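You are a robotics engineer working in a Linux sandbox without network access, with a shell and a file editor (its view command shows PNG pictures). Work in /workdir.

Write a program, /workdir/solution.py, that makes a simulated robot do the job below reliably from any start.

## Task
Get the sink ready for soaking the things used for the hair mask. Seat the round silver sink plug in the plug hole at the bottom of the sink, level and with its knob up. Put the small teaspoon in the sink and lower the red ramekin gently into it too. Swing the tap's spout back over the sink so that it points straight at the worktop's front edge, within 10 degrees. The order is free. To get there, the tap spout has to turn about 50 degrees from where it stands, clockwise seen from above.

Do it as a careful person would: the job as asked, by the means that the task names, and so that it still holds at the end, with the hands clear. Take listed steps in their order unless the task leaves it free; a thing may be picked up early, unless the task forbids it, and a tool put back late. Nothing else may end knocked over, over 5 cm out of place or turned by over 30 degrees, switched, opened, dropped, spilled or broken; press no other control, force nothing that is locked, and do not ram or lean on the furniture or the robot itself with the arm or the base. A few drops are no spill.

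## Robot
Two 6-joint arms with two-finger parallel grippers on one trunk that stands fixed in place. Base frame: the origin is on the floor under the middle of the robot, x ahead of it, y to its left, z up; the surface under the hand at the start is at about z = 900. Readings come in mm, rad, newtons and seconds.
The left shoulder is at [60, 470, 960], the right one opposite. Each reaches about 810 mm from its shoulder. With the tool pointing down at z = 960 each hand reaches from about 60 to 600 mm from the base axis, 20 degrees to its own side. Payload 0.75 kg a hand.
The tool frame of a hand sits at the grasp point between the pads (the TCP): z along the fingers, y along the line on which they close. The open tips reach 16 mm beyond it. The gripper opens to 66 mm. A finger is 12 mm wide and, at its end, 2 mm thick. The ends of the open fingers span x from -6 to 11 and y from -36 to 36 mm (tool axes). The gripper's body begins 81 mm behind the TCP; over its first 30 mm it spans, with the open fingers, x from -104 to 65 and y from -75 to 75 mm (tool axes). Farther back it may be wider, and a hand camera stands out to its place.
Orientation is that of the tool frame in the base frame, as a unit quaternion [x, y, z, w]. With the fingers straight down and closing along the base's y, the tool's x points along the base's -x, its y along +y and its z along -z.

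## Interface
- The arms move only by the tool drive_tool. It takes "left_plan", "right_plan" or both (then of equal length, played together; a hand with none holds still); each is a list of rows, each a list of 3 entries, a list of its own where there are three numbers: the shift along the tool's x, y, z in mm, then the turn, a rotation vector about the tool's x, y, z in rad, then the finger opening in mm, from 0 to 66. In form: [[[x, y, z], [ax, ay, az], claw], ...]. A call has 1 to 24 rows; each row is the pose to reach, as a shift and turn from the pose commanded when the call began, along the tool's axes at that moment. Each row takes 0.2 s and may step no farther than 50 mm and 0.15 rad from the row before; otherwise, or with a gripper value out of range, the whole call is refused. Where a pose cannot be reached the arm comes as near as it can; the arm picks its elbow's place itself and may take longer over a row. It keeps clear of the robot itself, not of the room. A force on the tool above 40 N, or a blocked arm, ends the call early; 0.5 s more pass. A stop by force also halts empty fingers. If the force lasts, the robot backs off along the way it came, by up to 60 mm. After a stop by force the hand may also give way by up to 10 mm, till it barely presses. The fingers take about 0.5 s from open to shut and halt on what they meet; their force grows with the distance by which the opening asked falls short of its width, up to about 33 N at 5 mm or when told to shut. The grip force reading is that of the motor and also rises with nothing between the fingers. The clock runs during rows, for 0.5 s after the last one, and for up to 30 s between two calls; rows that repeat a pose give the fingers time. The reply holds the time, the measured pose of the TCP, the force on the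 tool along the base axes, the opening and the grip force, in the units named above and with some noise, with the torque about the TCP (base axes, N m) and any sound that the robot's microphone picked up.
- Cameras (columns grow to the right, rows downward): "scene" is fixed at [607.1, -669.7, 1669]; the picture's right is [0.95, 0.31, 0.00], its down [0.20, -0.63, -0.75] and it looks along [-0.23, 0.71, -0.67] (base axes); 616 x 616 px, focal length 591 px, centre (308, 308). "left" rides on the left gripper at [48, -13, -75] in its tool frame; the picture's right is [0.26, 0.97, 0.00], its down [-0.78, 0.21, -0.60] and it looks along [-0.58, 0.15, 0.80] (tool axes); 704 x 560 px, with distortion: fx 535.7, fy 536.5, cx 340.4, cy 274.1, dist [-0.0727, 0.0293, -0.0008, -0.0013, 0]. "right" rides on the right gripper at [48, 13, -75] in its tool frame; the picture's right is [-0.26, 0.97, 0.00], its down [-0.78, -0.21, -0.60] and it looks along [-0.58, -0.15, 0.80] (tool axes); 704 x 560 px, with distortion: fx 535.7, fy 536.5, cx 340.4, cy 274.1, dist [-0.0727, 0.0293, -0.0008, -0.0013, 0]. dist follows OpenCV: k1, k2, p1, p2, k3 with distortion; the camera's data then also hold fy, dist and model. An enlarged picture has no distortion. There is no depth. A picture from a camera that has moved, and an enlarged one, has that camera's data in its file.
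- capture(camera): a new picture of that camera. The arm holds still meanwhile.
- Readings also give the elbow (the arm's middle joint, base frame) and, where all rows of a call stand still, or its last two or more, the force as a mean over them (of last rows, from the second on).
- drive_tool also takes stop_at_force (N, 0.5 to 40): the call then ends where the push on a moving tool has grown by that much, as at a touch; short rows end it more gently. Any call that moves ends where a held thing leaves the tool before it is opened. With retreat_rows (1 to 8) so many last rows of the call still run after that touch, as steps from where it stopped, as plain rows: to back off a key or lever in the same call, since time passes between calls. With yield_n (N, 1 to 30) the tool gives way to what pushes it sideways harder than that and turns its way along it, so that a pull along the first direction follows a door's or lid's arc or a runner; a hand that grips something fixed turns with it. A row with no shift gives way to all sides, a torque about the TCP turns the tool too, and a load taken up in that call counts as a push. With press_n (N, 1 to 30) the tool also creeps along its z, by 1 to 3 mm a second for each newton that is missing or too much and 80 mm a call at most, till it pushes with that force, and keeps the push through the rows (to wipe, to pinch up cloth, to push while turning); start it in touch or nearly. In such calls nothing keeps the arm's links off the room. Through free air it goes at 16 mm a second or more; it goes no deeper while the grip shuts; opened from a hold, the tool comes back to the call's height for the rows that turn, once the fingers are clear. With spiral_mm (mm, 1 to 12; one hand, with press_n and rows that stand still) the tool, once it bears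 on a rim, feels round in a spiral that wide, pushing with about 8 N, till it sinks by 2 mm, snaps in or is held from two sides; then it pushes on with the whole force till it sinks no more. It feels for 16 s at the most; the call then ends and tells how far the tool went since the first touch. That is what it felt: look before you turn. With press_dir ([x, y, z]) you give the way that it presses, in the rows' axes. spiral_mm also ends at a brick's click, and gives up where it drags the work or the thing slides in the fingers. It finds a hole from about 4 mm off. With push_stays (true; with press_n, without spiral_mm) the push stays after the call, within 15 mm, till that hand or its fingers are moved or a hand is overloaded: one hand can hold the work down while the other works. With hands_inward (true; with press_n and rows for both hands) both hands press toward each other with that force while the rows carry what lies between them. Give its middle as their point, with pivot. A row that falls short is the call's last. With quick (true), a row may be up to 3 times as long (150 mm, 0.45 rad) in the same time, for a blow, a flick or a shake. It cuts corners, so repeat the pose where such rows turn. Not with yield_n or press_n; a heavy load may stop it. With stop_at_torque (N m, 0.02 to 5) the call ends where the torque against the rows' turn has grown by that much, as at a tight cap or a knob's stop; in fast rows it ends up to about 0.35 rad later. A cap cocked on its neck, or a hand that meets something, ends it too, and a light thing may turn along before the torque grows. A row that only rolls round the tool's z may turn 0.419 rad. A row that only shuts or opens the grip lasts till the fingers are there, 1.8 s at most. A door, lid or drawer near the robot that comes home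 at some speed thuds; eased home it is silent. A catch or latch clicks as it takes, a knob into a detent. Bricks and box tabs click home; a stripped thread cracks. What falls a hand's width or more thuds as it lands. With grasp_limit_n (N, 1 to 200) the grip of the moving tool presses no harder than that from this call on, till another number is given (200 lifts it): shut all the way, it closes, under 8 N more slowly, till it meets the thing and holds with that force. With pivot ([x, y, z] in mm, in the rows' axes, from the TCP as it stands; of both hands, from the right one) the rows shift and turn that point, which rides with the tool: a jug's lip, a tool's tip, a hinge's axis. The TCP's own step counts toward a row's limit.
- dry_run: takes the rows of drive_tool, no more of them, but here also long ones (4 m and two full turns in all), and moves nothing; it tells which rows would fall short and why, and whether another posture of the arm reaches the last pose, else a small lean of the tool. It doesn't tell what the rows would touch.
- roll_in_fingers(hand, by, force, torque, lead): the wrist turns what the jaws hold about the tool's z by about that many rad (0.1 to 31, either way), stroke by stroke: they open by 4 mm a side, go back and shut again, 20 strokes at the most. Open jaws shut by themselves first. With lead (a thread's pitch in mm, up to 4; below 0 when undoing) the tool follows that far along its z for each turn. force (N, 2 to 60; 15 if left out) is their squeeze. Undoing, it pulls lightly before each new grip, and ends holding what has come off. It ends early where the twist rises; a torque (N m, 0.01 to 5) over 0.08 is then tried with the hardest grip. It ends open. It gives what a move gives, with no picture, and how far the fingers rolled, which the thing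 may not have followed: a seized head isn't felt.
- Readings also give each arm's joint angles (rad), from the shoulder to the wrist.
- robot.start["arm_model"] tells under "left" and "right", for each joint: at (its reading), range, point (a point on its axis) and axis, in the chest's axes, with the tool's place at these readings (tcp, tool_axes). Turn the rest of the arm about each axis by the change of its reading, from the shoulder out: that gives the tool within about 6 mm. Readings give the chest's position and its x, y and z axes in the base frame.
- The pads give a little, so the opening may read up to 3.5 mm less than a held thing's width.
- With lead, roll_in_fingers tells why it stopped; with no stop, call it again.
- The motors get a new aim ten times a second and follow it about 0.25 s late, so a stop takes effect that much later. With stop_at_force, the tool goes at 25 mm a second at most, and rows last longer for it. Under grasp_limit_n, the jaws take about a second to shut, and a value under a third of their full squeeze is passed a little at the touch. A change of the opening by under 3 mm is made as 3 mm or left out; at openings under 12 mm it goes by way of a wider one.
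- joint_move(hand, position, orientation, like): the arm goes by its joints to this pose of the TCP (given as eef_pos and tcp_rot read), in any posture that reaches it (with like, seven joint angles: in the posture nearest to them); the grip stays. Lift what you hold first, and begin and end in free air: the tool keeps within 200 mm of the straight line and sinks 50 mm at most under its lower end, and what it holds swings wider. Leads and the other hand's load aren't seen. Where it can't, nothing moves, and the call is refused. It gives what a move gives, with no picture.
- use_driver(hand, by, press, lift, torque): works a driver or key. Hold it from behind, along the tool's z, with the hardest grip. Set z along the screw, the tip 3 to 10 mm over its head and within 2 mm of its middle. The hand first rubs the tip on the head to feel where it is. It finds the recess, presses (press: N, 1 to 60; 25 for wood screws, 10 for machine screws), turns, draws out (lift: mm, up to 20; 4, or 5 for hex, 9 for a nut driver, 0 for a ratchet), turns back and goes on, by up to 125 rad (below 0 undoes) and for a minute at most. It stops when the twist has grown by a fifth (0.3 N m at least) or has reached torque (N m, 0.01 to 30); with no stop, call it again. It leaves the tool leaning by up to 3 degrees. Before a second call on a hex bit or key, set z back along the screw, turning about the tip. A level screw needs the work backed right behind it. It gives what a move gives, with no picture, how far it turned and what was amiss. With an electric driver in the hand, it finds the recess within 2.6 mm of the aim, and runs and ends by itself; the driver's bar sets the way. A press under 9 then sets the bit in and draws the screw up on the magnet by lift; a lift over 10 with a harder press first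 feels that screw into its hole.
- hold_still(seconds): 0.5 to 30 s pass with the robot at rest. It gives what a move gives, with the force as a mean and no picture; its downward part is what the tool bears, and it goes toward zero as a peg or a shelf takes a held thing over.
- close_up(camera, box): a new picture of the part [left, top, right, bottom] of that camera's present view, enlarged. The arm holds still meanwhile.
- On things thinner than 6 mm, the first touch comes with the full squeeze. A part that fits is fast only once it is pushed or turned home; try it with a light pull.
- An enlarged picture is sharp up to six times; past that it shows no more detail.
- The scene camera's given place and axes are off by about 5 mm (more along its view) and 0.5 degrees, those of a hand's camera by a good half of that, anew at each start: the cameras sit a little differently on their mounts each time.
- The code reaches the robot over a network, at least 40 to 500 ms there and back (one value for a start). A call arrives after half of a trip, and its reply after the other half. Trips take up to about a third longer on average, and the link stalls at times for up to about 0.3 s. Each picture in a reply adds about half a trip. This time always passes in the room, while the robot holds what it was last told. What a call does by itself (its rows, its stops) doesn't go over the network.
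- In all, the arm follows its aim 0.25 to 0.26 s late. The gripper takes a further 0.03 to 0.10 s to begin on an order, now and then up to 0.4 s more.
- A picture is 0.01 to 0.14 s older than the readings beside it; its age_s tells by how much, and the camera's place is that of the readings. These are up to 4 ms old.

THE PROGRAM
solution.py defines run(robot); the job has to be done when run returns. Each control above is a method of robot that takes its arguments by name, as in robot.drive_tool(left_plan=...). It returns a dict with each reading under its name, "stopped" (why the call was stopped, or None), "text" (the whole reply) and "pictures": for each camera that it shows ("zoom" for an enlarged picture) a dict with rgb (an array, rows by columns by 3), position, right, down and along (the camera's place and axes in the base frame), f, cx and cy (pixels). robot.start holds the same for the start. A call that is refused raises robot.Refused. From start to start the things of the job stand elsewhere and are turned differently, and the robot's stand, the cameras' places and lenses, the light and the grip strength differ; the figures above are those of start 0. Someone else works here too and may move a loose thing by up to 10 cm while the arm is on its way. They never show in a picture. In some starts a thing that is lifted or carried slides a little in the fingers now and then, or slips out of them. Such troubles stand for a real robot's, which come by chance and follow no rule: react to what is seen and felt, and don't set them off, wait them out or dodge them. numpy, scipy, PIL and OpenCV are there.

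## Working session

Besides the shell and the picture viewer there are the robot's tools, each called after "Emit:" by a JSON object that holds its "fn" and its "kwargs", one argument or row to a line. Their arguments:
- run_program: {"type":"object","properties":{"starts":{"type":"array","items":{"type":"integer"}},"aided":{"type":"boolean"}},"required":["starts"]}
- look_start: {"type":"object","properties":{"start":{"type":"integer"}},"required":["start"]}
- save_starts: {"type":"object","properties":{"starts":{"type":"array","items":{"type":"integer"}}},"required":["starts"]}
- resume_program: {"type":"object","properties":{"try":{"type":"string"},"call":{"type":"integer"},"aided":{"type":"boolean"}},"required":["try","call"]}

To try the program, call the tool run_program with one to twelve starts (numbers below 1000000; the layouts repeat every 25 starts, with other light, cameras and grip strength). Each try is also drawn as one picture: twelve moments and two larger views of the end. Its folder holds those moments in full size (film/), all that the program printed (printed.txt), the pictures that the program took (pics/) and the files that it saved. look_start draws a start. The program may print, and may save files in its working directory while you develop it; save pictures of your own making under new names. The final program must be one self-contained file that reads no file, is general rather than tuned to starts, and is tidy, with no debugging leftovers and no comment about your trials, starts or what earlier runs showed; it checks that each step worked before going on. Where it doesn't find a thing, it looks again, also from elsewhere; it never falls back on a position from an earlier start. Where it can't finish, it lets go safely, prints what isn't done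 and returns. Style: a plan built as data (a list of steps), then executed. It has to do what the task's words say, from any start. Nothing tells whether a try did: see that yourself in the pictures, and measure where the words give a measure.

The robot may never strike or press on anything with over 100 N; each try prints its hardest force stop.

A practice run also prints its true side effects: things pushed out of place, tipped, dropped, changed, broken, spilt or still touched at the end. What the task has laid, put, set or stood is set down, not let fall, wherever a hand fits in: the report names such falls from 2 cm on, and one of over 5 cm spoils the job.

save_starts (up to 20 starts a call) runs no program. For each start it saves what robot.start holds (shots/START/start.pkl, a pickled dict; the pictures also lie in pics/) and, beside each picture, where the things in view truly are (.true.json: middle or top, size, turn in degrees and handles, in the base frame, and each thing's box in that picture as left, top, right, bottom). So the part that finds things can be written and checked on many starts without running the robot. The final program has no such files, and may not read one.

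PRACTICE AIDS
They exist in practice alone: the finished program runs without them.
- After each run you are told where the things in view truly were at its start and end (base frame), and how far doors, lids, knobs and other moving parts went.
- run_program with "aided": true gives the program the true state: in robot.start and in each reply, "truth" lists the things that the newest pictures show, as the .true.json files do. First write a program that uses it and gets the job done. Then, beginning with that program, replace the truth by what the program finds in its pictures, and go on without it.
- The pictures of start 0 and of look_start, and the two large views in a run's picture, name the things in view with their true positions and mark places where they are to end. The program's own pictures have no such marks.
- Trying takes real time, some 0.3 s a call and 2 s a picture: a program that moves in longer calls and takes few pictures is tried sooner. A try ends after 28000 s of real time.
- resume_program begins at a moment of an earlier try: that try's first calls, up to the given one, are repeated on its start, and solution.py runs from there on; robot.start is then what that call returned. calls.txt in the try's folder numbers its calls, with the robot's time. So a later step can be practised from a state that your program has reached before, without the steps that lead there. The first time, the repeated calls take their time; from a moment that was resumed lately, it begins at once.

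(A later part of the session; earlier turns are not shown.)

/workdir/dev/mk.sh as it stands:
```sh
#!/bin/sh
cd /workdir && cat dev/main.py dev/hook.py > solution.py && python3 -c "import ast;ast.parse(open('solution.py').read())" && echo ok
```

```bash
cd /workdir && sed -n 1,400p dev/main.py
```

```text
"""Get the sink ready for soaking: plug in its hole, teaspoon and red ramekin in the
sink, spout pointing at the worktop's front edge.

Things are found by laying their outlines over the edges in a picture. The hand
cameras measure them relative to the fingers, and touch tells when they are set down.
Lengths are in mm and angles in rad. A pose is [x, y, z, tilt x, tilt y, yaw].
"""
import itertools
from dataclasses import dataclass

import cv2
import numpy as np
from scipy.spatial.transform import Rotation

rad = np.radians
UP = np.array([0.0, 0.0, 1.0])

WORKTOP_Z = 900.0
TRAVEL_Z = WORKTOP_Z + 90       # the empty hand passes over everything on the worktop
OPEN = 66.0
HAND_LENGTH = 200.0             # from the wrist to the TCP
LINK_LENGTH = 303.0             # of the upper arm and of the forearm
WRIST_REACH = 572.0             # from the shoulder, with the elbow still bent
MAX_LEAN = 1.28                 # of the upper arm from upright, short of the shoulder's stop
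WRIST_BEND = (0.25, 2.1)        # a straight wrist would flip over

# The sink, measured from its plug hole: x towards the tap, y to the left.
SINK_DEPTH = 170.0
FLANGE = (-255, 250, -265, 265)
BOWL = (-213, 153, -225, 225)
FLOOR = (-205, 145, -217, 217)
FRONT_EDGE = -350.0
TAP_PIVOT = np.array([205.0, 0.0, 410.0])   # on the tap's axis, as high as the spout is gripped
SPOUT_RADIUS = 190.0
SPOUT_WIDTH = (12, 30)          # the openings that tell a good hold
SPOUT_DEPTH = 6.0               # held this far behind the TCP, since it rolls along the pads as it turns
SPOUT_TURN = rad(50)            # as the task gives it

PLUG_SEATED = 4.5               # a plug farther than this from the hole's middle is set again
PLUG_CREEP = 2.4                # how far the soft wrist carries the plug outward while pressing it down
SPOUT_STRAIGHT = rad(6)
ALL_ROUND = rad(np.arange(0, 360, 4))
UPRIGHT = (0, 10, 20, 30, 40)   # the tool's tilts for a look, in degrees, the best first
STEEP = (-25, -12, 0, 10)       # the same for looking down past the sink's front wall
OFF_THE_WALL = (0, -10, -20, -30)   # further tilts for taking a thing that lies near that wall
SPOON_ROLL = 0.35               # the teaspoon may lie rolled to one side on its bowl
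SCALES = (0.92, 0.96, 1, 1.04, 1.08)    # a round thing may be this much nearer or farther than thought

# The gripper in its tool frame: the edges of the fingertips (x, z) and the hull of its body.
NEAR_FINGER = [(19.7, -14.4), (8.8, 16.5), (0.1, 16.5), (-1.7, 0.5)]
FAR_FINGER = [(-4.7, 2.4), (-1.0, 17.0), (8.4, 16.5), (14.6, -4.0)]
FINGER_PARTS = [
    [(-2, 0, 18), (10, 0, 18), (10, 4, 18), (-2, 4, 18),
     (33, 0, -45), (-14, 0, -45), (-14, 26, -45), (30, 20, -45)],
    [(33, 1, -45), (29, 1, -40), (29, 30, -40), (10, 30, -40), (10, 1, -40)],
]
HULL = np.array([(x, s * y, z) for s in (-1, 1) for x, y, z in [
    (4, 37, 16), (-15, 55, -50), (30, 55, -50), (-20, 75, -81), (35, 75, -81), (67, 25, -80),
    (-104, 22, -95), (-120, 22, -130), (-85, 22, -148), (-30, 30, -200), (30, 30, -200)]], float)


class Setback(Exception):
    """A move or a check failed; the step may be tried again."""


# ---------------------------------------------------------------- geometry

def about_z(angle):
    return Rotation.from_rotvec(angle * UP).as_matrix()


def pointing(yaw, tilt=0.0):
    """The tool's axes: fingers down, then raised by tilt towards the heading yaw."""
    return about_z(yaw) @ Rotation.from_rotvec([0, -tilt, 0]).as_matrix() @ np.diag([-1.0, 1.0, -1.0])


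def wrap(angle):
    return (angle + np.pi) % (2 * np.pi) - np.pi


def bearing(vector):
    return np.arctan2(vector[1], vector[0])


def apart(a, b):
    """The distance seen from above."""
    return float(np.hypot(a[0] - b[0], a[1] - b[1]))


def level_pose(point, yaw=0.0):
    return np.r_[point, 0.0, 0.0, yaw]


def at_height(point, z):
    return np.array([point[0], point[1], z])


def slid_to_height(pose, eye, z):
    """The pose slid along the line of sight to a known height."""
    return level_pose(eye + (pose[:3] - eye) * (z - eye[2]) / (pose[2] - eye[2]), pose[5])


def rolled(pose, angle, height):
    """A level pose turned by this angle about a lengthwise axis at this height."""
    tilt = angle * about_z(pose[5])[:, 0]
    return np.r_[pose[:3] - height * np.cross(tilt, UP), tilt[:2], pose[5]]


def top_of(pose, height):
    """The point at this height on a thing's own upright axis."""
    return pose[:3] + Rotation.from_rotvec(pose[3:] * [1, 1, 0]).apply(height * UP)


def outline(points, count, closed=False, girth=0.0):
    """Rows of point, tangent and sideways offset, spaced evenly along a polyline."""
    points = np.array(points, float)
    if closed:
        points = np.vstack([points, points[:1]])
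    along = np.r_[0, np.cumsum(np.linalg.norm(np.diff(points, axis=0), axis=1))]

    def at(s):
        return np.stack([np.interp(s, along, column) for column in points.T], 1)

    s = (np.arange(count) + 0.5) / count * along[-1]
    tangent = at(s + 1) - at(s - 1)
    tangent /= np.linalg.norm(tangent, axis=1, keepdims=True)
    return np.c_[at(s), tangent, np.full(count, girth)]


def ring(radius, z, count):
    a = np.linspace(0, 2 * np.pi, 120, endpoint=False)
    return outline(np.c_[radius * np.cos(a), radius * np.sin(a), np.full(len(a), z)], count, True)


def frame(box, z, count):
    x0, x1, y0, y1 = box
    return outline([(x0, y0, z), (x1, y0, z), (x1, y1, z), (x0, y1, z)], count, True)


SINK_OUTLINE = np.vstack([frame(FLANGE, SINK_DEPTH + 2, 100), frame(BOWL, SINK_DEPTH + 2, 80)])
DRAIN_RIM = ring(45.5, 0.5, 70)
DRAIN_OUTLINE = np.vstack([DRAIN_RIM, ring(31, 0, 50), ring(20.5, 1.5, 40)])
PLUG_RIM, PLUG_KNOB = ring(34, 3.5, 70), ring(9.5, 23.5, 30)
SPOON_SIDE = np.array([(-70, 1.5, 2.5), (-67.3, 4.2, 2.5), (-42, 4.3, 2.3), (-11.4, 2.7, 7.8), (11.8, 1.7, 11.9),
                       (23.6, 2.4, 11.5), (26.7, 4.8, 10), (33, 11.5, 9.2), (45.3, 14.8, 8.4), (60.2, 11.8, 8.4),
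                       (67.1, 6.8, 10.2), (70, 2.9, 9.8)])
SPOON_NECK = 9.0                # its height, where it is gripped
SPOON_OUTLINE = outline(np.vstack([SPOON_SIDE, SPOON_SIDE[::-1] * [1, -1, 1]]), 110, True)
SPOON_ENDS = SPOON_OUTLINE[np.abs(SPOON_OUTLINE[:, 4]) > 0.45]     # what no straight edge mimics
SPOUT_AXIS = np.array([(0, 0, -130)]
                      + [(95 - 95 * np.cos(a), 0, 25 + 95 * np.sin(a)) for a in np.linspace(0, np.pi, 25)]
                      + [(SPOUT_RADIUS, 0, -25)])
SPOUT_OUTLINE = np.vstack([outline(SPOUT_AXIS, 70, girth=girth) for girth in (-10.3, 10.3)]
                          + [outline([(SPOUT_RADIUS, -9, -25), (SPOUT_RADIUS, 9, -25)], 6)])


@dataclass(frozen=True, eq=False)
class Thing:
    name: str
    outline: np.ndarray     # what is matched in a picture, from the middle of its foot
    contour: np.ndarray     # its most marked, nearly flat part, for the wide search
    footprint: tuple        # circles (x, radius) that cover it
    height: float
    spot: tuple             # its place on the sink's open floor, if that is free
    grip_point: tuple       # where the thing's foot lies from the fingertips, for a level left hand
    grip_width: tuple       # the openings that tell a good hold
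    grip_gap: float         # the opening just before the grip
    hover: float            # how far before the grip the hand takes its close look
    leeway: float = 2.5     # how far the fingers may be off to the side there
    tilts: tuple = (0, 7, 14, 20)   # of the tool when taking it, in degrees, the best first
    press: float = 0.0      # how far the hand pushes on once it has set it down
    is_round: bool = True


PLUG = Thing("plug", np.vstack([PLUG_RIM, ring(27.5, 6, 30), PLUG_KNOB]), PLUG_RIM,
             footprint=((0, 34),), height=27, spot=(-90, 0),
             grip_point=(0, 0, -13), grip_width=(15, 24), grip_gap=OPEN, hover=32, tilts=(20, 26), press=7)
SPOON = Thing("teaspoon", SPOON_OUTLINE, np.vstack([SPOON_OUTLINE[::3], SPOON_ENDS]),
              footprint=((-60, 12), (-25, 12), (15, 12), (50, 22)), height=14, spot=(-75, 125),
              grip_point=(2, 0, 0), grip_width=(2.5, 12), grip_gap=24, hover=32, is_round=False)
RAMEKIN = Thing("red ramekin", ring(42.5, 45, 80), ring(42.5, 45, 60),
                footprint=((0, 45),), height=46, spot=(-90, -115),
                grip_point=(0, -42, -21), grip_width=(2.5, 12), grip_gap=44, hover=42, leeway=7)


# ---------------------------------------------------------------- pictures

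def best_of(findings):
    """The (pose, match) that matches best."""
    return max(findings, key=lambda finding: finding[1])


def sample(image, uv):
    uv = uv.astype(np.float32)
    return cv2.remap(image, uv[..., 0], uv[..., 1], cv2.INTER_LINEAR)


def edge_map(rgb):
    """Thin edges as vectors at twice their normal's angle, so that their polarity drops out."""
    image = cv2.GaussianBlur(np.log(rgb.astype(np.float32) + 25), (0, 0), 1.0)
    gx, gy = cv2.Sobel(image, -1, 1, 0) / 8, cv2.Sobel(image, -1, 0, 1) / 8
    a, b = (gx * gx - gy * gy).sum(2), 2 * (gx * gy).sum(2)
    energy, angle = np.hypot(a, b), 0.5 * np.arctan2(b, a)
    grid = np.dstack(np.meshgrid(np.arange(rgb.shape[1]), np.arange(rgb.shape[0])))
    step = np.dstack([np.cos(angle), np.sin(angle)])
    crest = (energy >= sample(energy, grid + step)) & (energy >= sample(energy, grid - step))
    weight = crest / (energy + 8 * np.median(energy) + 1e-4)
    return np.dstack([a * weight, b * weight]).astype(np.float32)


def edge_field(edges, clear, blur):
    """Edges widened by blur, with the mask of what can be seen as a third layer."""
    field = cv2.GaussianBlur(edges * clear[..., None], (0, 0), blur) * (2.5 * blur)
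    field *= (clear / np.maximum(np.hypot(field[..., 0], field[..., 1]), 1))[..., None]
    return np.dstack([field, clear]).astype(np.float32)


class View:
    """A picture with its camera."""

    def __init__(self, picture):
        self.rgb = np.ascontiguousarray(picture["rgb"])
        self.eye = np.array(picture["position"], float)
        axes = np.array([picture["right"], picture["down"], picture["along"]], float).T
        self.axes = Rotation.from_matrix(axes).as_matrix()
        self.focal = np.array([picture["f"], picture.get("fy") or picture["f"]], float)
        self.centre = np.array([picture["cx"], picture["cy"]], float) - 0.5
        self.dist = np.zeros(5) if picture.get("dist") is None else np.array(picture["dist"], float)
        self.clear = np.ones(self.rgb.shape[:2], np.float32)
        self.edges, self.fields = None, {}

    def project(self, points):
        q = (points - self.eye) @ self.axes
        x, y = (np.clip(q[..., k] / np.maximum(q[..., 2], 1.0), -2, 2) for k in (0, 1))
        k1, k2, p1, p2, k3 = self.dist
        r2 = x * x + y * y
        gain = 1 + r2 * (k1 + r2 * (k2 + r2 * k3))
        u = x * gain + 2 * p1 * x * y + p2 * (r2 + 2 * x * x)
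        v = y * gain + 2 * p2 * x * y + p1 * (r2 + 2 * y * y)
        return np.stack([u, v], -1) * self.focal + self.centre

    def hide(self, points):
        """Leave out the part of the picture that these points span."""
        cv2.fillConvexPoly(self.clear, cv2.convexHull(self.project(points).astype(np.int32)), 0)
        self.fields = {}

    def trace(self, shape, poses):
        """The pixels and normals of an outline, for each pose."""
        turn = Rotation.from_rotvec(poses[:, 3:] * [1, 1, 0]) * Rotation.from_rotvec(poses[:, 3:] * UP)
        turn = turn.as_matrix().transpose(0, 2, 1)
        points = shape[:, :3] @ turn + poses[:, None, :3]
        uv = self.project(points)
        normal = (self.project(points + shape[:, 3:6] @ turn) - uv)[..., ::-1] * [1, -1]
        normal /= np.linalg.norm(normal, axis=2, keepdims=True) + 1e-9
        depth = np.maximum((points - self.eye) @ self.axes[:, 2], 1)
        return uv + normal * (shape[:, 6] * self.focal[0] / depth)[..., None], normal

    def match(self, shape, poses, blur, least=0.45):
        """How well the edges bear out each pose, up to 1; least is the share that should show."""
        if self.edges is None:
            self.edges = edge_map(self.rgb)
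        if blur not in self.fields:
            self.fields[blur] = edge_field(self.edges, self.clear, blur)
        uv, n = self.trace(shape, poses)
        f = sample(self.fields[blur], uv)
        hit = f[..., 0] * (n[..., 0] ** 2 - n[..., 1] ** 2) + f[..., 1] * 2 * n[..., 0] * n[..., 1]
        return hit.mean(1) / np.maximum(f[..., 2].mean(1), least)

    def fit(self, shape, pose, spread, least=0.45):
        """The best pose nearby and its match; spread is (across, along the sight line, tilt, yaw)."""
        rng = np.random.default_rng(0)
        basis = np.eye(6)
        basis[:3, :3] = np.linalg.svd((pose[:3] + shape[:, 2].mean() * UP - self.eye)[None])[2][[1, 2, 0]]
        spread = np.array(spread, float)[[0, 0, 1, 2, 2, 3]] + 1e-6
        mean, cov = np.zeros(6), np.diag(spread ** 2)
        for blur in (5, 5, 3, 3, 3, 2, 2, 2, 1.2, 1.2, 1.2, 1.2):
            tries = mean + rng.standard_normal((300, 6)) @ np.linalg.cholesky(cov).T
            value = self.match(shape, pose + tries @ basis, blur, least)
            best = tries[np.argsort(0.004 * ((tries / spread) ** 2).sum(1) - value)[:30]]
            cov = 0.35 * cov + 0.65 * (best - mean).T @ (best - mean) / len(best)
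            mean = best.mean(0)
        pose = pose + mean @ basis
        return pose, float(self.match(shape, pose[None], 2, least)[0])

    def search(self, shape, middle, half, yaws, scales, count, step=1.25, least=0.6):
        """The likeliest level poses of a flat outline within half (x, y) of middle."""
        height = shape[:, 2].mean()
        rim = int((np.hypot(shape[:, 0], shape[:, 1]).max() * max(scales) + 3) / step) + 1
        xs, ys = (middle[k] + step * np.arange(-int(half[k] / step) - rim, int(half[k] / step) + rim + 1)
                  for k in (0, 1))
        plane = np.dstack(np.meshgrid(xs, ys) + (np.full((len(ys), len(xs)), middle[2] + height),))
        uv = self.project(plane)
        clear = cv2.erode((sample(self.clear, uv) > 0.99).astype(np.float32), np.ones((5, 5)))
        shrink = step * self.focal[0] / np.linalg.norm(middle - self.eye)
        above = sample(cv2.GaussianBlur(self.rgb, (0, 0), max(shrink / 3, 0.3)), uv)
        layers = cv2.split(edge_field(edge_map(above), clear, 1.5))
        rows, columns = len(ys) - 2 * rim, len(xs) - 2 * rim
        best, choice = np.full((rows, columns), -1.0), np.ones((rows, columns, 2))
        for yaw, scale in itertools.product(yaws, scales):
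            turn = about_z(yaw)[:2, :2].T
            cells = np.round(shape[:, :2] @ turn * scale / step).astype(int) + rim
            hit, seen = np.zeros((2, rows, columns), np.float32)
            for (i, j), angle in zip(cells, 2 * bearing((shape[:, 3:5] @ turn).T)):
                a, b, shown = (layer[j:j + rows, i:i + columns] for layer in layers)
                hit -= a * np.float32(np.cos(angle)) + b * np.float32(np.sin(angle))
                seen += shown
            value = hit / np.maximum(seen, least * len(shape))
            choice[value > best] = yaw, scale
            best = np.maximum(best, value)
        poses = []
        for _ in range(count):
            j, i = np.unravel_index(best.argmax(), best.shape)
            yaw, scale = choice[j, i]
            point = self.eye + (plane[j + rim, i + rim] - self.eye) / scale
            poses.append(level_pose(point - height * UP, yaw))
            cv2.circle(best, (int(i), int(j)), 8, -1, -1)
        return poses

    def redness(self, pose):
        """The share of a ramekin's outer wall, as it would stand at pose, that shows red."""
        wall = np.vstack([ring(r, z, 40) for r, z in ((44, 44), (44, 36), (43, 24), (42, 12))])
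        colour = sample(self.rgb, self.trace(wall, pose[None])[0])[0].astype(float)
        return float(np.mean(colour[:, 0] > 2.3 * colour[:, 1] + 5))

    def likeness(self, thing, pose):
        """How far the picture shows what tells this thing from others of its outline, up to 1."""
        if thing is RAMEKIN:
            return float(self.redness(pose) >= 0.1)
        marks = SPOON_ENDS if thing is SPOON else PLUG_KNOB
        return min(1.0, 0.5 + float(self.match(marks, pose[None], 2)[0]))

    def edge_on(self, pose):
        """Whether a flat thing would show so narrow that any straight edge could mimic it."""
        sight = self.eye - pose[:3]
        return (top_of(pose, 1) - pose[:3]) @ sight < 0.55 * np.linalg.norm(sight)

    def fits(self, thing, middle, half, yaws=ALL_ROUND):
        """The likeliest poses of a thing's outline within half (x, y) of middle, with their matches."""
        if thing.is_round:
            guesses = self.search(thing.contour, middle, half, (0,), SCALES, 3)
            spread = (1.5, 4, 0.03, 0)
        else:
            guesses = self.search(thing.contour, middle, half, yaws, (1,), 3, least=0.5)
            leaning = [rolled(guess, side * SPOON_ROLL, SPOON_NECK) for guess in guesses for side in (-1, 1)]
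            guesses += [guess for guess in leaning if not self.edge_on(guess)]
            spread = (2, 2, 0.03, 0.03)
        return [self.fit(thing.outline, guess, spread) for guess in guesses]

    def find(self, thing, middle, half):
        """The best pose of a thing within half (x, y) of middle, and its match."""
        return best_of((pose, value * self.likeness(thing, pose))
                       for pose, value in self.fits(thing, middle, half))

    def find_part(self, thing, middle, half):
        """The same for a round thing that shows only in part, and so cannot tell its distance."""
        guesses = self.search(thing.contour, middle, half, (0,), (1,), 3)
        return best_of(self.fit(thing.outline, guess, (1.5, 1, 0.02, 0)) for guess in guesses)


# ---------------------------------------------------------------- one arm

class Hand:
    """An arm with its gripper and camera. `at` and `axes` are read; `aim` is commanded."""

    def __init__(self, robot, side):
        self.robot, self.side = robot, side
        self.sign = 1 if side == "left" else -1
        self.shoulder = np.add(robot.start["chest position"], robot.start["arm_model"][side]["point"][1])
        self.read(robot.start)
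        self.home = self.aim = (self.at, pointing(*self.attitude(self.at, self.axes)))
        self.gap = OPEN
        self.holding = False
        self.brightest, self.camera_shift, self.looks = 0, np.zeros(3), 0

    def read(self, reply):
        self.at = np.array(reply[f"{self.side}_eef_pos"], float)
        self.axes = Rotation.from_quat(reply[f"{self.side}_tcp_rot"]).as_matrix()
        self.force = np.array(reply[f"{self.side}_wrist_force"], float)
        self.opening = reply[f"{self.side}_opening"]

    def heading(self, point):
        return bearing(point - self.shoulder)

    def reaches(self, point, axes, stretch=0.0):
        """Whether the arm takes this pose with ease, or by stretching this much farther."""
        wrist = point - HAND_LENGTH * axes[:, 2] - self.shoulder
        span = np.linalg.norm(wrist)
        if span > WRIST_REACH + stretch:
            return False
        slope, fold = np.arccos(wrist[2] / span), np.arccos(span / (2 * LINK_LENGTH))
        bend = np.pi - np.arctan2(axes[:, 2] @ about_z(bearing(wrist))[:, 0], -axes[2, 2]) - slope - fold
        margin = stretch / LINK_LENGTH
        return slope - fold <= MAX_LEAN + margin and WRIST_BEND[0] - margin <= bend <= WRIST_BEND[1] + margin

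    def facing(self, point):
        """The tool's axes for holding something upright from the side."""
        options = [pointing(self.heading(point), rad(tilt)) for tilt in range(60, 83)]
        return next((axes for axes in options if self.reaches(point, axes)), options[-1])

    def attitude(self, point, axes):
```

```bash
cd /workdir && sed -n 400,760p dev/main.py
```

```text
    def attitude(self, point, axes):
        """The tool's heading, within half a turn of the arm's, and its tilt."""
        yaw = self.heading(point) + wrap(bearing(axes[:, 1]) - np.pi / 2 - self.heading(point))
        return np.array([yaw, np.arctan2(axes[:, 2] @ about_z(yaw)[:, 0], -axes[2, 2])])

    def within_reach(self, point, axes):
        """The point, drawn in level towards the shoulder as far as is needed."""
        inward = -about_z(self.heading(point))[:, 0]
        nearer = (point + distance * inward for distance in range(0, 300, 5))
        return next((place for place in nearer if self.reaches(place, axes, 12)), point)

    def drive(self, poses):
        """Pass through commanded poses, one a row."""
        for first in range(0, len(poses), 24):
            part = poses[first:first + 24]
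            origin, axes = self.aim
            rows = [[((point - origin) @ axes).tolist(),
                     Rotation.from_matrix(axes.T @ turned).as_rotvec().tolist(), self.gap]
                    for point, turned in part]
            reply = self.robot.drive_tool(**{f"{self.side}_plan": rows})
            self.read(reply)
            self.aim = part[-1]
            stop = reply["stopped"] or ("out of reach" in reply["text"] and "the arm fell short")
            if stop:
                self.aim = (self.at, self.axes)
                if "left the tool" not in stop:
                    raise Setback(stop)
                if self.holding:
                    self.holding = False
                    raise Setback("it slipped out of the fingers")
                self.move(*poses[-1])
                return

    def move(self, point, axes=None, step=36.0):
        """Go straight to a pose, starting and ending softly."""
        axes = self.aim[1] if axes is None else axes
        if not self.reaches(point, axes, 32):
            raise Setback("the place is out of reach")
        origin, start = self.aim[0], self.attitude(*self.aim)
        turn = self.attitude(point, axes) - start
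        rows = max(np.linalg.norm(point - origin) / step, np.linalg.norm(turn) / 0.12)
        share = np.linspace(0, 1, int(np.ceil(1.5 * rows + 1e-6)) + 1)[1:]
        self.drive([(origin + s * (point - origin), pointing(*(start + s * turn)))
                    for s in share * share * (3 - 2 * share)])

    def nudge(self, shift, step=12.0):
        self.move(self.aim[0] + shift, step=step)

    def settle(self, point, across=1.5, height=2.5):
        """Work off what the soft joints leave between the tool and a point."""
        for _ in range(7):
            error = point - self.at
            if apart(point, self.at) <= across and abs(error[2]) <= height:
                return
            if np.linalg.norm(self.aim[0] - self.at) > 40:
                raise Setback("the hand is held up")
            self.nudge(0.8 * error * [1, 1, abs(error[2]) > height])

    def rise(self, z):
        """Go up till the tool reads this height."""
        for _ in range(5):
            if self.at[2] > z - 3:
                return
            self.move(self.within_reach(self.aim[0] + (z - self.at[2] + 3) * UP, self.aim[1]), step=14)

    def travel(self, point, axes):
        """Take the empty hand to a pose by way of the free air over the worktop."""
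        turn = self.attitude(point, axes) - self.attitude(*self.aim)
        if apart(point, self.at) > 60 or abs(turn[0]) > 0.6:
            if self.at[2] < TRAVEL_Z - 15:
                self.move(self.within_reach(at_height(self.aim[0], TRAVEL_Z), self.aim[1]))
            if point[2] < TRAVEL_Z - 15:
                self.move(self.within_reach(at_height(point, TRAVEL_Z), axes), axes)
        self.move(point, axes)

    def steer_down(self, point):
        """Sink to a point in small steps, steering against the drift of the soft joints."""
        for _ in range(25):
            error = point - self.at
            if error[2] > -1.5 or self.force[2] > 15:
                return
            self.nudge(at_height(0.6 * error, max(error[2], -4)))

    def feel_down(self, expected, press=0.0):
        """Step down till the tool stalls at about this height, aim deeper by press, then ease off."""
        heights, free = [self.at[2]], []
        for _ in range(45):
            self.nudge(-2 * UP)
            heights.append(self.at[2])
            steps = 3 if self.at[2] < expected + 8 else 4
            pushing = self.force[2] > (np.median(free) + 7 if len(free) > 1 else 18)
            stalled = len(free) > 1 and len(heights) > steps and heights[-1 - steps] - heights[-1] < 1.6
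            if pushing or stalled or self.at[2] - self.aim[0][2] > 20:
                if press:
                    self.nudge(-press * UP - 1.5 * about_z(self.heading(self.at))[:, 0], step=3)
                self.move(self.at, self.axes)
                return
            if self.at[2] < expected - 20:
                break
            if heights[-2] - heights[-1] > 1.2:
                free.append(self.force[2])
        raise Setback("no support was felt")

    def set_gap(self, gap):
        self.gap = gap
        self.holding = self.holding and gap == 0
        self.drive([self.aim] * 3)

    def grip(self, widths):
        """Shut the fingers; let go again unless they halt between these widths."""
        before = self.gap
        self.set_gap(0.0)
        width = self.opening
        if not widths[0] <= width <= widths[1]:
            self.set_gap(before)
            raise Setback(f"the fingers shut to {width:.1f} mm")

    def look(self):
        """A picture from this hand, with the fingers masked and the camera placed by them."""
        view = View(self.robot.capture(camera=self.side)["pictures"][self.side])
        if self.opening > OPEN - 1 and self.looks < 6:
            self.calibrate(view)
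        view.eye = view.eye + self.axes @ self.camera_shift
        for part, sign in itertools.product(FINGER_PARTS, (-1, 1)):
            corners = (np.array(part) + [0, self.opening / 2 - 1, 0]) * [1, sign, 1]
            view.hide(self.at + corners @ self.axes.T)
        return view

    def calibrate(self, view):
        """Find how the camera sits on its mount from where the dark fingertips show."""
        self.looks += 1
        self.brightest = np.maximum(self.brightest, view.rgb.astype(np.float32).mean(2))
        light = cv2.GaussianBlur(np.log(self.brightest + 15), (0, 0), 1.0)
        tips = np.vstack([outline([(x, y * self.sign, z) for x, z in finger], 50)
                          for finger, y in ((NEAR_FINGER, -OPEN / 2), (FAR_FINGER, OPEN / 2))])
        points = self.at + tips[:, :3] @ self.axes.T
        outward = (view.project(points + tips[:, 3:6] @ self.axes.T) - view.project(points))[:, ::-1]
        outward *= [self.sign, -self.sign] / np.linalg.norm(outward, axis=1, keepdims=True)
        grid = np.array(list(itertools.product(range(-7, 8), range(-7, 8), range(-12, 13))))
        shift = np.zeros(3)
        for step, width in ((1.0, 4), (0.3, 2), (0.1, 1.5)):
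            shifts = shift + step * grid
            uv = view.project(points - (shifts @ self.axes.T)[:, None])
            contrast = sample(light, uv + width * outward) - sample(light, uv - width * outward)
            shift = shifts[np.tanh(contrast / 0.4).mean(1).argmax()]
        self.camera_shift = shift

    def viewpoint(self, point, distance, axes):
        """Where the TCP stands when the camera has the point between the fingers."""
        return point - axes @ [48 - 0.5 * distance, 0, distance - 75]


# ---------------------------------------------------------------- the sink

class Sink:
    def __init__(self, hole, yaw):
        self.hole, self.yaw = hole, yaw
        self.spout_angle = SPOUT_TURN

    def point(self, x, y, z=0.0):
        return self.hole + about_z(self.yaw) @ [x, y, z]

    def local(self, points):
        return (points - self.hole) @ about_z(self.yaw)

    def inside(self, points, box):
        """How far points lie inside a box, seen from above."""
        x, y = self.local(points)[..., 0], self.local(points)[..., 1]
        return np.minimum(np.minimum(x - box[0], box[1] - x), np.minimum(y - box[2], box[3] - y))

    def holds(self, pose):
        return pose[2] < WORKTOP_Z - SINK_DEPTH / 2 and self.inside(pose[:3], BOWL) > 0

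    def support(self, pose):
        """The point under a thing, on the sink's floor or on the worktop."""
        return at_height(pose, self.hole[2] if self.holds(pose) else WORKTOP_Z)

    def beneath(self, point):
        """Where a thing lands that is let go at this point."""
        return at_height(point, self.hole[2] if self.inside(point, BOWL) > 0 else WORKTOP_Z)

    def behind_edge(self, pose):
        return self.local(pose[:3])[0] > FRONT_EDGE + 5

    def spout(self, angle, points):
        """Points of the spout when it stands this far anticlockwise from straight."""
        return self.point(*TAP_PIVOT) + points @ about_z(self.yaw + np.pi + angle).T

    def clearance(self, point, axes):
        """The gripper's least distance from the sink's walls, and from the spout on its way down."""
        hull = point + HULL @ axes.T
        walls = np.maximum(self.inside(hull, FLOOR), hull[:, 2] - WORKTOP_Z).min()
        spout = self.spout(self.spout_angle, SPOUT_AXIS)
        return min(walls, np.linalg.norm((hull[:, None] - spout)[..., :2], axis=2).min() - 30)


# ---------------------------------------------------------------- the job

@dataclass(frozen=True)
class Hold:
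    """A thing in a hand: the tool's heading and tilt at the grip, and the thing's turn from that heading."""
    hand: Hand
    thing: Thing
    yaw: float
    tilt: float
    twist: float


class Job:
    def __init__(self, robot):
        self.robot = robot
        self.left, self.right = Hand(robot, "left"), Hand(robot, "right")
        self.sink = None
        self.seen = {}          # each thing's last known pose
        self.hold = None        # what is on its way
        self.strays = set()     # what left the fingers before it was set down in its place

    # -- finding

    def scene(self):
        return View(self.robot.capture(camera="scene")["pictures"]["scene"])

    def scene_close_up(self, scene, point, size):
        """An enlarged scene picture, this many mm across, or None if the point is out of view."""
        uv, limits = scene.project(point), np.array(scene.rgb.shape[1::-1])
        half = min(size / 2 * scene.focal[0] / np.linalg.norm(point - scene.eye), limits.min() / 2)
        if np.any(np.abs(uv - limits / 2) > limits / 2 + half / 2):
            return None
        uv = np.clip(uv, half, limits - half)
        box = [int(c) for c in np.r_[uv - half, uv + half]]
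        return View(self.robot.close_up(camera="scene", box=box)["pictures"]["zoom"])

    def look_at(self, hand, point, distance, tilts=UPRIGHT):
        """A picture of a point, with the first of these tilts that is free and within reach."""
        for farther, tilt, swing in itertools.product((0, 80, 160), tilts, (0, 30, -30, 60, -60)):
            axes = pointing(hand.heading(point) + rad(swing), rad(tilt))
            place = hand.viewpoint(point, distance + farther, axes)
            if hand.reaches(place, axes) and (self.sink is None or self.sink.clearance(place, axes) > 15):
                hand.travel(place, axes)
                return hand.look()
        raise Setback("there is no free place to look from")

    def look_for(self, hand, thing, point, distance, half):
        """The thing's best pose within half of a point, and its match, in a picture from this hand."""
        self.make_room(hand)
        behind_wall = self.sink.holds(point) and self.sink.local(point)[0] < FLOOR[0] + 100
        view = self.look_at(hand, point + thing.height / 2 * UP, distance, STEEP if behind_wall else UPRIGHT)
        if thing is PLUG and self.sink.holds(point):
            self.hide_empty_hole(view)
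        pose, value = view.find(thing, point, (half, half))
        return pose, value * self.sink.behind_edge(pose)

    def fit_hole(self, view, half):
        """The pose of the empty plug hole within half of where it should be, and its match."""
        guess = view.search(DRAIN_OUTLINE, self.sink.hole, (half, half), (0,), SCALES, 1)[0]
        return view.fit(DRAIN_OUTLINE, guess, (1.5, 4, 0.03, 0))

    def hide_empty_hole(self, view):
        """Leave the plug hole out of a picture while it is empty, since its rings pass for the plug."""
        pose, value = self.fit_hole(view, 30)
        if value > 0.75:
            view.hide(pose[:3] + 1.15 * DRAIN_RIM[:, :3])

    def find_sink(self):
        """Find the sink by its rim, then the plug hole from close by."""
        middle, half = np.array([600.0, 200.0, WORKTOP_Z - SINK_DEPTH]), (250, 400)
        views = [self.scene] + [lambda y=y: self.look_at(self.left, np.array([480.0, y, WORKTOP_Z]), 360)
                                for y in (350, 200)]
        yaws = rad(np.arange(-20, 21, 2))
        self.sink = None
        for take in views:
            view = take()
            guess = view.search(SINK_OUTLINE, middle, half, yaws, (1,), 1, step=4, least=0.4)[0]
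            pose, value = view.fit(SINK_OUTLINE, guess, (4, 0.5, 0.002, 0.015), least=0.35)
            if value > 0.35:
                self.sink = Sink(at_height(pose, middle[2]), pose[5])
                if self.find_hole():
                    return
                self.sink = None
        raise Setback("the sink was not found")

    def find_hole(self):
        """Close in on the plug hole, with the hand held as it will be for the plug."""
        for distance, half in ((300, 60), (165, 30), (125, 15)):
            pose, value = self.fit_hole(self.look_at(self.left, self.sink.hole, distance, PLUG.tilts), half)
            if value < 0.6:
                return False
            self.sink.hole = pose[:3]
        return True

    def worktop_patches(self):
        """The middles of the patches of worktop in front of the sink and beside it."""
        return [at_height(self.sink.point(x, y), WORKTOP_Z) for x, y in
                ((-280, 200), (-280, 30), (-280, -140), (-270, -310), (-270, -480), (-140, -340), (-140, -480))]

    def survey(self, things):
        """Note where the scene camera shows these things on the worktop."""
        scene, best = self.scene(), {}
        for patch in self.worktop_patches():
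            view = self.scene_close_up(scene, patch, 330)
            for thing in things if view else ():
                pose, value = view.find(thing, patch, (85, 95))
                pose = slid_to_height(pose, view.eye, WORKTOP_Z)
                if value > best.get(thing, 0.45) and self.sink.behind_edge(pose):
                    best[thing], self.seen[thing] = value, pose
        return set(best)

    def hand_for(self, thing, pose):
        return self.left if self.sink.holds(pose) or self.grasp(self.left, thing, pose) else self.right

    def confirm(self, thing, half=70):
        """Tell whether the thing is where it was last seen; off centre, a finger may hide it, so look again."""
        pose = self.seen[thing]
        for half in (half, 25):
            middle = self.sink.support(pose)
            pose, value = self.look_for(self.hand_for(thing, pose), thing, middle, 230, half)
            if value < 0.45 or apart(pose, middle) < 25:
                break
        if value > 0.6:
            self.seen[thing] = pose
        return value > 0.6

    def scan(self, thing, patches):
        """Search patch by patch with the hands."""
        for patch in patches:
            hand = self.left if apart(patch, self.left.shoulder) < 660 else self.right
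            try:
                pose, value = self.look_for(hand, thing, patch, 320, 110)
            except Setback:
                continue
            if value > 0.45:
                self.seen[thing] = pose
                if self.confirm(thing):
                    return True
        return False

    def locate(self, thing):
        """Find a thing: where it was, unless it fell; in the scene picture; by searching with the hands."""
        last = self.seen.get(thing)
        if last is not None and thing not in self.strays and self.confirm(thing):
            return
        self.make_room(None)
        if self.survey([thing]) and self.confirm(thing):
            return
        patches = self.worktop_patches() + [self.sink.point(x, y) for x in (-110, 50) for y in (-130, 0, 130)]
        if last is not None:
            patches = [self.sink.support(last)] + sorted(patches, key=lambda patch: apart(patch, last))
        if not self.scan(thing, patches):
            self.seen.pop(thing, None)
            raise Setback(f"the {thing.name} was not found")

    # -- handling

    def park(self, hand):
        if hand.gap != OPEN:
            hand.set_gap(OPEN)
        if np.linalg.norm(hand.at - hand.home[0]) > 30:
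            hand.travel(*hand.home)

    def make_room(self, worker):
        for hand in (self.left, self.right):
```

```bash
cd /workdir && sed -n 760,1118p dev/main.py
```

```text
        for hand in (self.left, self.right):
            if hand is not worker:
                self.park(hand)

    @staticmethod
    def grip_place(hand, thing, pose, yaw, tilt):
        """The TCP's pose for holding a thing with the tool at this heading and tilt."""
        axes = pointing(yaw, tilt)
        foot = about_z(yaw if thing.is_round else pose[5]) @ np.multiply(thing.grip_point, [1, hand.sign, 1])
        return pose[:3] - foot - axes @ [4, 0, 16.5], axes

    def grasp(self, hand, thing, pose):
        """The most upright (heading, tilt) in which this hand can take the thing, or None."""
        straight = hand.heading(pose[:3])
        if not thing.is_round:
            turns = sorted((wrap(pose[5] - straight), wrap(pose[5] + np.pi - straight)), key=abs)
            turns = [turn for turn in turns if abs(turn) < rad(140)]
        elif self.sink.holds(pose):
            turns = rad([0, 30, -30, 60, -60, 90, -90, 120, -120])
        else:
            turns = hand.sign * rad([0, 20, 40, 60])
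        tilts = thing.tilts + (OFF_THE_WALL if self.sink.holds(pose) else ())
        for tilt, turn in itertools.product(rad(tilts), turns):
            place, axes = self.grip_place(hand, thing, pose, straight + turn, tilt)
            if hand.reaches(place, axes) and hand.reaches(place - thing.hover * axes[:, 2], axes) \
                    and (not self.sink.holds(pose) or self.sink.clearance(place, axes) > 8):
                return straight + turn, tilt
        return None

    def remeasure(self, hand, thing, half):
        """Measure the thing again from just before the fingers."""
        pose, view = self.seen[thing], hand.look()
        if thing is RAMEKIN:
            found, value = view.find_part(thing, self.sink.support(pose), (half, half))
        elif thing is SPOON:
            yaws = pose[5] + rad(np.arange(-12, 13, 3))
            found, value = best_of(view.fits(thing, self.sink.support(pose), (half, half), yaws))
            found = level_pose(top_of(found, SPOON_NECK) - SPOON_NECK * UP, found[5])
        else:
            found, value = view.find(thing, pose[:3], (half, half))
        if value < 0.55:
            raise Setback(f"the {thing.name} is not where it was")
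        self.seen[thing] = found
        return found

    def pick(self, hand, thing):
        """Take the thing from where it was seen, lining the fingers up with it on the way."""
        pose = self.seen[thing]
        choice = self.grasp(hand, thing, pose)
        if choice is None:
            raise Setback(f"the {thing.name} is out of reach")
        yaw, tilt = choice
        place, axes = self.grip_place(hand, thing, pose, yaw, tilt)
        hand.travel(place - thing.hover * axes[:, 2], axes)
        for half in (30, 15, 15):
            before, pose = pose, self.remeasure(hand, thing, half)
            turned = 0.0 if thing.is_round else wrap(pose[5] - before[5])
            yaw += turned
            place, axes = self.grip_place(hand, thing, pose, yaw, tilt)
            hover = place - thing.hover * axes[:, 2]
            if np.linalg.norm(np.cross(hover - hand.at, axes[:, 2])) < thing.leeway and abs(turned) < 0.05:
                break
            hand.move(hand.aim[0] + hover - hand.at, axes, step=15)
            hand.settle(hover, height=5)
        if thing.grip_gap != hand.gap:
            hand.set_gap(thing.grip_gap)
        if thing is SPOON:
            hand.steer_down(place + 12 * UP)
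            hand.feel_down(place[2])
        else:
            hand.nudge(place - 8 * axes[:, 2] - hand.at)
            if thing is PLUG:
                place, axes = self.grip_place(hand, thing, self.remeasure(hand, thing, 10), yaw, tilt)
            hand.settle(place, across=0.6 * thing.leeway, height=0.8 * thing.leeway)
        hand.grip(thing.grip_width)
        hand.holding = True
        self.hold = Hold(hand, thing, yaw, tilt, self.seen[thing][5] - yaw)
        return self.hold

    def carry_height(self, thing, start, end):
        """How high the thing's foot is carried to pass over what lies along the way."""
        level, way = self.sink.support(start)[2], np.linspace(start[:3], end, 20)
        span = max(abs(x) + radius for x, radius in thing.footprint)
        near = [other.height for other, pose in self.seen.items()
                if other is not thing and self.sink.holds(pose) == self.sink.holds(start)
                and min(apart(point, pose) for point in way) < span + 70]
        return level + max([16] + near) + 16

    def carry(self, hold, target, yaw):
        """Lift the held thing, take it across, lower it till it stands at the target, and let go."""
        hand, thing, start = hold.hand, hold.thing, self.seen[hold.thing]
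        goal = level_pose(target, yaw + hold.twist)
        place, axes = self.grip_place(hand, thing, goal, yaw, hold.tilt)
        hand.rise(self.carry_height(thing, start, target) + place[2] - target[2])
        self.check_hold(hold)
        hand.move(hand.within_reach(at_height(place, hand.aim[0][2]), axes), axes, step=26)
        if not self.sink.holds(start):
            hand.move(place + 36 * UP, step=22)
        self.check_hold(hold)
        hand.steer_down(place + 12 * UP)
        hand.feel_down(place[2], thing.press)
        hand.set_gap(thing.grip_gap)
        self.seen[thing], self.hold = goal, None
        self.strays.discard(thing)
        hand.nudge(25 * UP, step=8)
        hand.nudge(-thing.hover * hand.axes[:, 2])
        hand.set_gap(OPEN)

    @staticmethod
    def check_hold(hold):
        """The teaspoon may turn on edge, and then is too thin for the opening to tell."""
        if hold.thing is not SPOON and hold.hand.opening < hold.thing.grip_width[0] / 2:
            hold.hand.holding = False
            raise Setback("it slipped out of the fingers")

    def free_spot(self, hold):
        """A place on the sink's floor, and a heading, with room for the thing and the gripper."""
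        thing, hand = hold.thing, self.left
        taken = [(self.sink.hole, 46)] + [
            (pose[:3] + x * about_z(pose[5])[:, 0], radius) for other, pose in self.seen.items()
            if other is not thing and self.sink.holds(pose) for x, radius in other.footprint]
        yaws = [hold.yaw] if self.sink.holds(self.seen[thing]) else rad([-40, -25, -10, 5, 20])
        options = []
        for x, y, yaw in itertools.product(range(-135, 61, 15), range(-160, 161, 15), yaws):
            goal = level_pose(self.sink.point(x, y), yaw + hold.twist)
            place, axes = self.grip_place(hand, thing, goal, yaw, hold.tilt)
            if hand.reaches(place + 70 * UP, axes):
                room = self.sink.clearance(place, axes)
                for along, radius in thing.footprint:
                    middle = goal[:3] + along * about_z(goal[5])[:, 0]
                    room = min([room, self.sink.inside(middle, FLOOR) - radius]
                               + [apart(middle, other) - radius - size for other, size in taken])
                cost = apart((x, y), thing.spot) + 20 * abs(yaw) - 10 * min(room, 35)
                if room >= 5:
                    options.append((cost, goal[:3], yaw))
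        if not options:
            raise Setback(f"there is no room for the {thing.name} in the sink")
        return min(options, key=lambda option: option[0])[1:]

    def hand_across(self, thing):
        """The right hand sets the thing down beside the sink, where the left can take it."""
        hold = self.pick(self.right, thing)
        target = at_height(self.sink.point(FRONT_EDGE + 65, FLANGE[2] - 58), WORKTOP_Z)
        yaw = self.right.heading(target) - rad(30)
        while not self.right.reaches(*self.grip_place(
                self.right, thing, level_pose(target + 55 * UP, yaw + hold.twist), yaw, hold.tilt)):
            target = target - 10 * about_z(self.sink.yaw)[:, 1]
        self.carry(hold, target, yaw)

    def fetch(self, thing):
        """Find the thing and get it into the left hand's reach."""
        self.locate(thing)
        if self.hand_for(thing, self.seen[thing]) is self.right:
            self.make_room(self.right)
            self.hand_across(thing)
            self.locate(thing)
        self.make_room(self.left)

    def take_plug(self):
        """Take the plug at a tilt that reaches the hole; one near a wall is moved to the open floor first."""
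        hold = self.pick(self.left, PLUG)
        if hold.tilt < rad(PLUG.tilts[0]):
            self.carry(hold, *self.free_spot(hold))
            self.locate(PLUG)
            hold = self.pick(self.left, PLUG)
        return hold

    # -- the steps

    def plug_offset(self):
        """Where the plug, level and knob up, lies from the hole's middle; None if it is not there."""
        hole = self.sink.hole
        view = self.look_at(self.left, hole, 160)
        self.hide_empty_hole(view)
        guesses = view.search(PLUG.contour, hole, (25, 25), (0,), (0.97, 1, 1.03), 3)
        guesses += [level_pose(hole + [x, y, 0]) for x in (-3, 3, 9) for y in (-4, 4)]
        pose, value = best_of(view.fit(PLUG.outline, guess, (2.5, 3, 0.03, 0)) for guess in guesses)
        shifts = np.array([(x, y, 0) for x in np.arange(-25, 25.1, 0.5) for y in np.arange(-25, 25.1, 0.5)])
        in_plane = Rotation.from_rotvec(pose[3:] * [1, 1, 0]).apply(shifts)
        rim = view.match(DRAIN_RIM, pose - np.c_[in_plane, 0 * shifts], 1.2)
        if value * view.likeness(PLUG, pose) < 0.6 or rim.max() < 0.5:
            return None
        self.seen[PLUG] = pose
        return shifts[rim.argmax()]

    def seat_plug(self):
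        hand, hole = self.left, self.sink.hole
        self.fetch(PLUG)
        yaw = hand.heading(hole)
        target = hole - PLUG_CREEP * about_z(yaw)[:, 0]
        for _ in range(3):
            self.carry(self.take_plug(), target, yaw)
            offset = self.plug_offset()
            if offset is None:
                raise Setback("the plug is not in its hole")
            if np.linalg.norm(offset) <= PLUG_SEATED:
                return
            target = target - offset / 2
        raise Setback(f"the plug lies {np.linalg.norm(offset):.0f} mm off its hole")

    def check_plug(self):
        offset = self.plug_offset()
        if offset is None or np.linalg.norm(offset) > PLUG_SEATED + 1:
            self.seat_plug()

    def put_in_sink(self, thing):
        """Set the thing down in the sink; one that fell in is taken up again, if a hand can get at it."""
        self.fetch(thing)
        pose = self.seen[thing]
        if self.sink.holds(pose) and not (thing in self.strays and self.grasp(self.left, thing, pose)):
            return
        hold = self.pick(self.left, thing)
        self.carry(hold, *self.free_spot(hold))
        if not self.confirm(thing, 40):
            raise Setback(f"the {thing.name} does not show in the sink")

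    def view_spout(self, aslant):
        """The spout's angle and match in a picture taken this far off its supposed direction."""
        hand, sink = self.left, self.sink
        axes = pointing(sink.yaw + min(sink.spout_angle, rad(35)) - aslant, rad(55))
        hand.travel(hand.viewpoint(sink.spout(sink.spout_angle, [150, 0, 0]), 310, axes), axes)
        view, pivot = hand.look(), sink.point(*TAP_PIVOT)
        across = np.linalg.svd((pivot - view.eye)[None])[2][1:]
        poses = np.array([level_pose(pivot + shift @ across, sink.yaw + np.pi + sink.spout_angle + turn)
                          for shift in itertools.product(range(-54, 55, 6), repeat=2)
                          for turn in rad(np.arange(-14, 15, 2))])
        ranked = poses[np.argsort(-view.match(SPOUT_OUTLINE, poses, 5, least=0.8))]
        pose, value = best_of(view.fit(SPOUT_OUTLINE, guess, (4, 5, 0.03, 0.04), least=0.8)
                              for guess in ranked[:12:3])
        camera_error = bearing(pose[:3] - view.eye) - bearing(pivot - view.eye)
        angle = wrap(pose[5] - np.pi - sink.yaw - camera_error)
        return angle, value

    def measure_spout(self):
        """Look till a picture bears out the supposed angle; aslant, since end-on the two legs merge."""
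        for aslant in rad([35, 42, 50, 35, 42, 50]):
            supposed = self.sink.spout_angle
            angle, value = self.view_spout(aslant)
            self.sink.spout_angle = np.clip(angle, rad(-15), rad(65))
            if value > 0.55 and abs(angle - supposed) < rad(10):
                return angle
        raise Setback("the spout was not found")

    def turn_spout(self):
        """Grip the spout above its nozzle and lead it along its arc till it is straight."""
        hand, sink, grip = self.left, self.sink, [SPOUT_RADIUS, 0, 0]
        aim = sink.spout_angle
        point = sink.spout(aim, grip)
        before = point - 90 * about_z(hand.heading(point))[:, 0]
        hand.travel(before, hand.facing(before))
        deep = point + SPOUT_DEPTH * about_z(hand.heading(point))[:, 0]
        hand.move(deep, hand.facing(deep), step=14)
        hand.settle(deep, across=4, height=10)
        hand.grip(SPOUT_WIDTH)
        slack = hand.at - point
        for _ in range(20):
            if abs(sink.spout_angle) < rad(1):
                break
            aim -= np.clip(sink.spout_angle, -rad(6), rad(6))
            point = sink.spout(aim, grip) + slack
            hand.move(point, hand.facing(point), step=8)
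            if hand.opening < SPOUT_WIDTH[0] / 2:
                raise Setback("the spout slipped out of the fingers")
            sink.spout_angle = bearing(TAP_PIVOT - sink.local(hand.at - slack))
            outward = about_z(sink.yaw + np.pi + aim)[:, 0]
            slack += 0.8 * ((hand.at - point) @ outward) * outward      # give way to the spout's own arc
        hand.move(hand.at, hand.axes)
        hand.set_gap(OPEN)
        after = hand.at - 70 * about_z(hand.heading(hand.at))[:, 0]
        hand.move(after, hand.facing(after), step=20)

    def swing_spout(self):
        self.make_room(self.left)
        if abs(self.measure_spout()) > SPOUT_STRAIGHT:
            self.turn_spout()
            if abs(self.measure_spout()) > SPOUT_STRAIGHT:
                raise Setback("the spout is not straight yet")

    # -- after a setback

    def give_up_hold(self):
        """Note where the thing that was on its way comes down, and set it down there if it is still held."""
        hold, self.hold = self.hold, None
        hand, thing = hold.hand, hold.thing
        yaw = hand.attitude(hand.at, hand.axes)[0]
        over_foot = self.grip_place(hand, thing, level_pose(np.zeros(3), yaw + hold.twist), yaw, hold.tilt)[0]
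        foot = self.sink.beneath(hand.at - over_foot)
        self.seen[thing] = level_pose(foot, yaw + hold.twist)
        self.strays.add(thing)
        if hand.holding:
            height = foot[2] + over_foot[2]
            hand.nudge(min(0, height + 36 - hand.at[2]) * UP)
            hand.feel_down(height)

    def let_go(self):
        """Set down what is held, open the fingers and draw them clear."""
        try:
            if self.hold:
                self.give_up_hold()
        except Setback as setback:
            print(f"Setback while setting down: {setback}")
        for hand in (self.left, self.right):
            if hand.gap == 0:
                hand.set_gap(min(OPEN, hand.opening + 20))
            if np.linalg.norm(hand.at - hand.home[0]) > 30:
                hand.move(hand.within_reach(hand.aim[0] - 50 * hand.axes[:, 2], hand.aim[1]), step=15)
                hand.set_gap(OPEN)


# ---------------------------------------------------------------- the plan

@dataclass(frozen=True)
class Step:
    goal: str
    action: callable
    arguments: tuple = ()
    tries: int = 8
    needed: bool = False    # nothing after it can be done without it


PLAN = [
    Step("find the sink and its plug hole", Job.find_sink, tries=2, needed=True),
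    Step("clear the scene camera's view", Job.make_room, (None,)),
    Step("look over the worktop", Job.survey, ([PLUG, SPOON, RAMEKIN],)),
    Step("seat the plug in the plug hole", Job.seat_plug),
    Step("put the teaspoon in the sink", Job.put_in_sink, (SPOON,)),
    Step("lower the red ramekin into the sink", Job.put_in_sink, (RAMEKIN,)),
    Step("see that the plug is still seated", Job.check_plug, tries=2),
    Step("swing the spout straight", Job.swing_spout, tries=4),
    Step("take the hands clear", Job.make_room, (None,)),
]


def attempt(job, step):
    for _ in range(step.tries):
        try:
            step.action(job, *step.arguments)
            return True
        except (Setback, job.robot.Refused) as setback:
            print(f"Setback while trying to {step.goal}: {setback}")
        try:
            job.let_go()
        except (Setback, job.robot.Refused) as setback:
            print(f"Setback while letting go: {setback}")
    return False


def run(robot):
    job, undone = Job(robot), []
    for number, step in enumerate(PLAN):
        if attempt(job, step):
            print(f"Done: {step.goal}")
        elif step.needed:
            undone += PLAN[number:]
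            break
        else:
            undone.append(step)
    for step in undone:
        print(f"Not done: {step.goal}")
```

```bash
cd /workdir && sh dev/mk.sh && cat dev/sm.sh && wc -l dev/hook.py && cat dev/hook.py
```

```text
ok
#!/bin/sh
for d in /workdir/runs/$1_*; do echo "== $d"; grep -h "Setback\|Not done\|Error\|fmt\|seat plug\|spout [0-9-]\|touch\|gripped\|cpu\|scan\|confirm" $d/out.txt | sed 's/Setback while trying to/SB/; s/\(seat plug \[[^]]*\]\).*/\1/; s/confirm \([a-z ]*\) \[.*\]/c \1/; s/red ramekin/ram/; s/teaspoon/sp/; s/gripped/g/; s/ turn/ y/; s/ tilt/ t/; s/touch/tch/; s/ left//' | cut -c1-130 | tr '\n' ';'; echo; done
41 dev/hook.py


import builtins, pickle, time, traceback
np.set_printoptions(suppress=True, linewidth=200)
_LOG = []
def print(*a, **k):
    with open('out.txt', 'a') as f: builtins.print(f'[{len(_LOG)}]', *a, file=f, **k)
class _Proxy:
    def __init__(s, r): s._r = r; s.start = r.start; s.Refused = r.Refused
    def __getattr__(s, n):
        def f(**k):
            r = getattr(s._r, n)(**k)
            _LOG.append((n, k, dict(r)))
            return r
        return f
_run = run
def run(robot):
    t = time.process_time()
    try: _run(_Proxy(robot))
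    except Exception: print(traceback.format_exc()); raise
    finally:
        print('cpu', round(time.process_time() - t))
        pickle.dump((robot.start, _LOG), open('log.pkl', 'wb'))

def _wrap(cls, name, fmt):
    f = getattr(cls, name)
    def g(*a, **k):
        r = f(*a, **k)
        try: print(fmt(r, *a, **k))
        except Exception as e: print('fmt', name, e)
        return r
    setattr(cls, name, g)
_wrap(Job, 'find_hole', lambda r, s: f'hole {s.sink.hole.round(2)} {r} yaw {s.sink.yaw:.3f}')
_wrap(Job, 'survey', lambda r, s, t: 'survey ' + str([(t.name, s.seen[t][[0, 1, 5]].round(1)) for t in r]))
_wrap(Job, 'look_for', lambda r, s, h, t, p, d, half: f"{'confirm' if d < 300 else 'scan'} {t.name} {r[0].round(2)} {r[1]:.2f}")
_wrap(Job, 'remeasure', lambda r, s, h, t, half: f'near {t.name} {r.round(2)}')
_wrap(Job, 'pick', lambda r, s, h, t: f'gripped {t.name} {h.side} {h.opening} turn {np.degrees(r.yaw - h.heading(h.at)):.0f} tilt {np.degrees(r.tilt):.0f}')
_wrap(Job, 'free_spot', lambda r, s, h: f'spot {s.sink.local(r[0]).round()} {np.degrees(r[1]):.0f}')
_wrap(Job, 'plug_offset', lambda r, s: f'seat plug {r} {s.seen[PLUG].round(2)}')
_wrap(Job, 'view_spout', lambda r, s, a: f'spout {np.degrees(r[0]):.1f} {r[1]:.2f}')
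_wrap(Hand, 'feel_down', lambda r, h, e, p=0: f'touch {h.at[2] - e:.1f} op {h.opening}')
```

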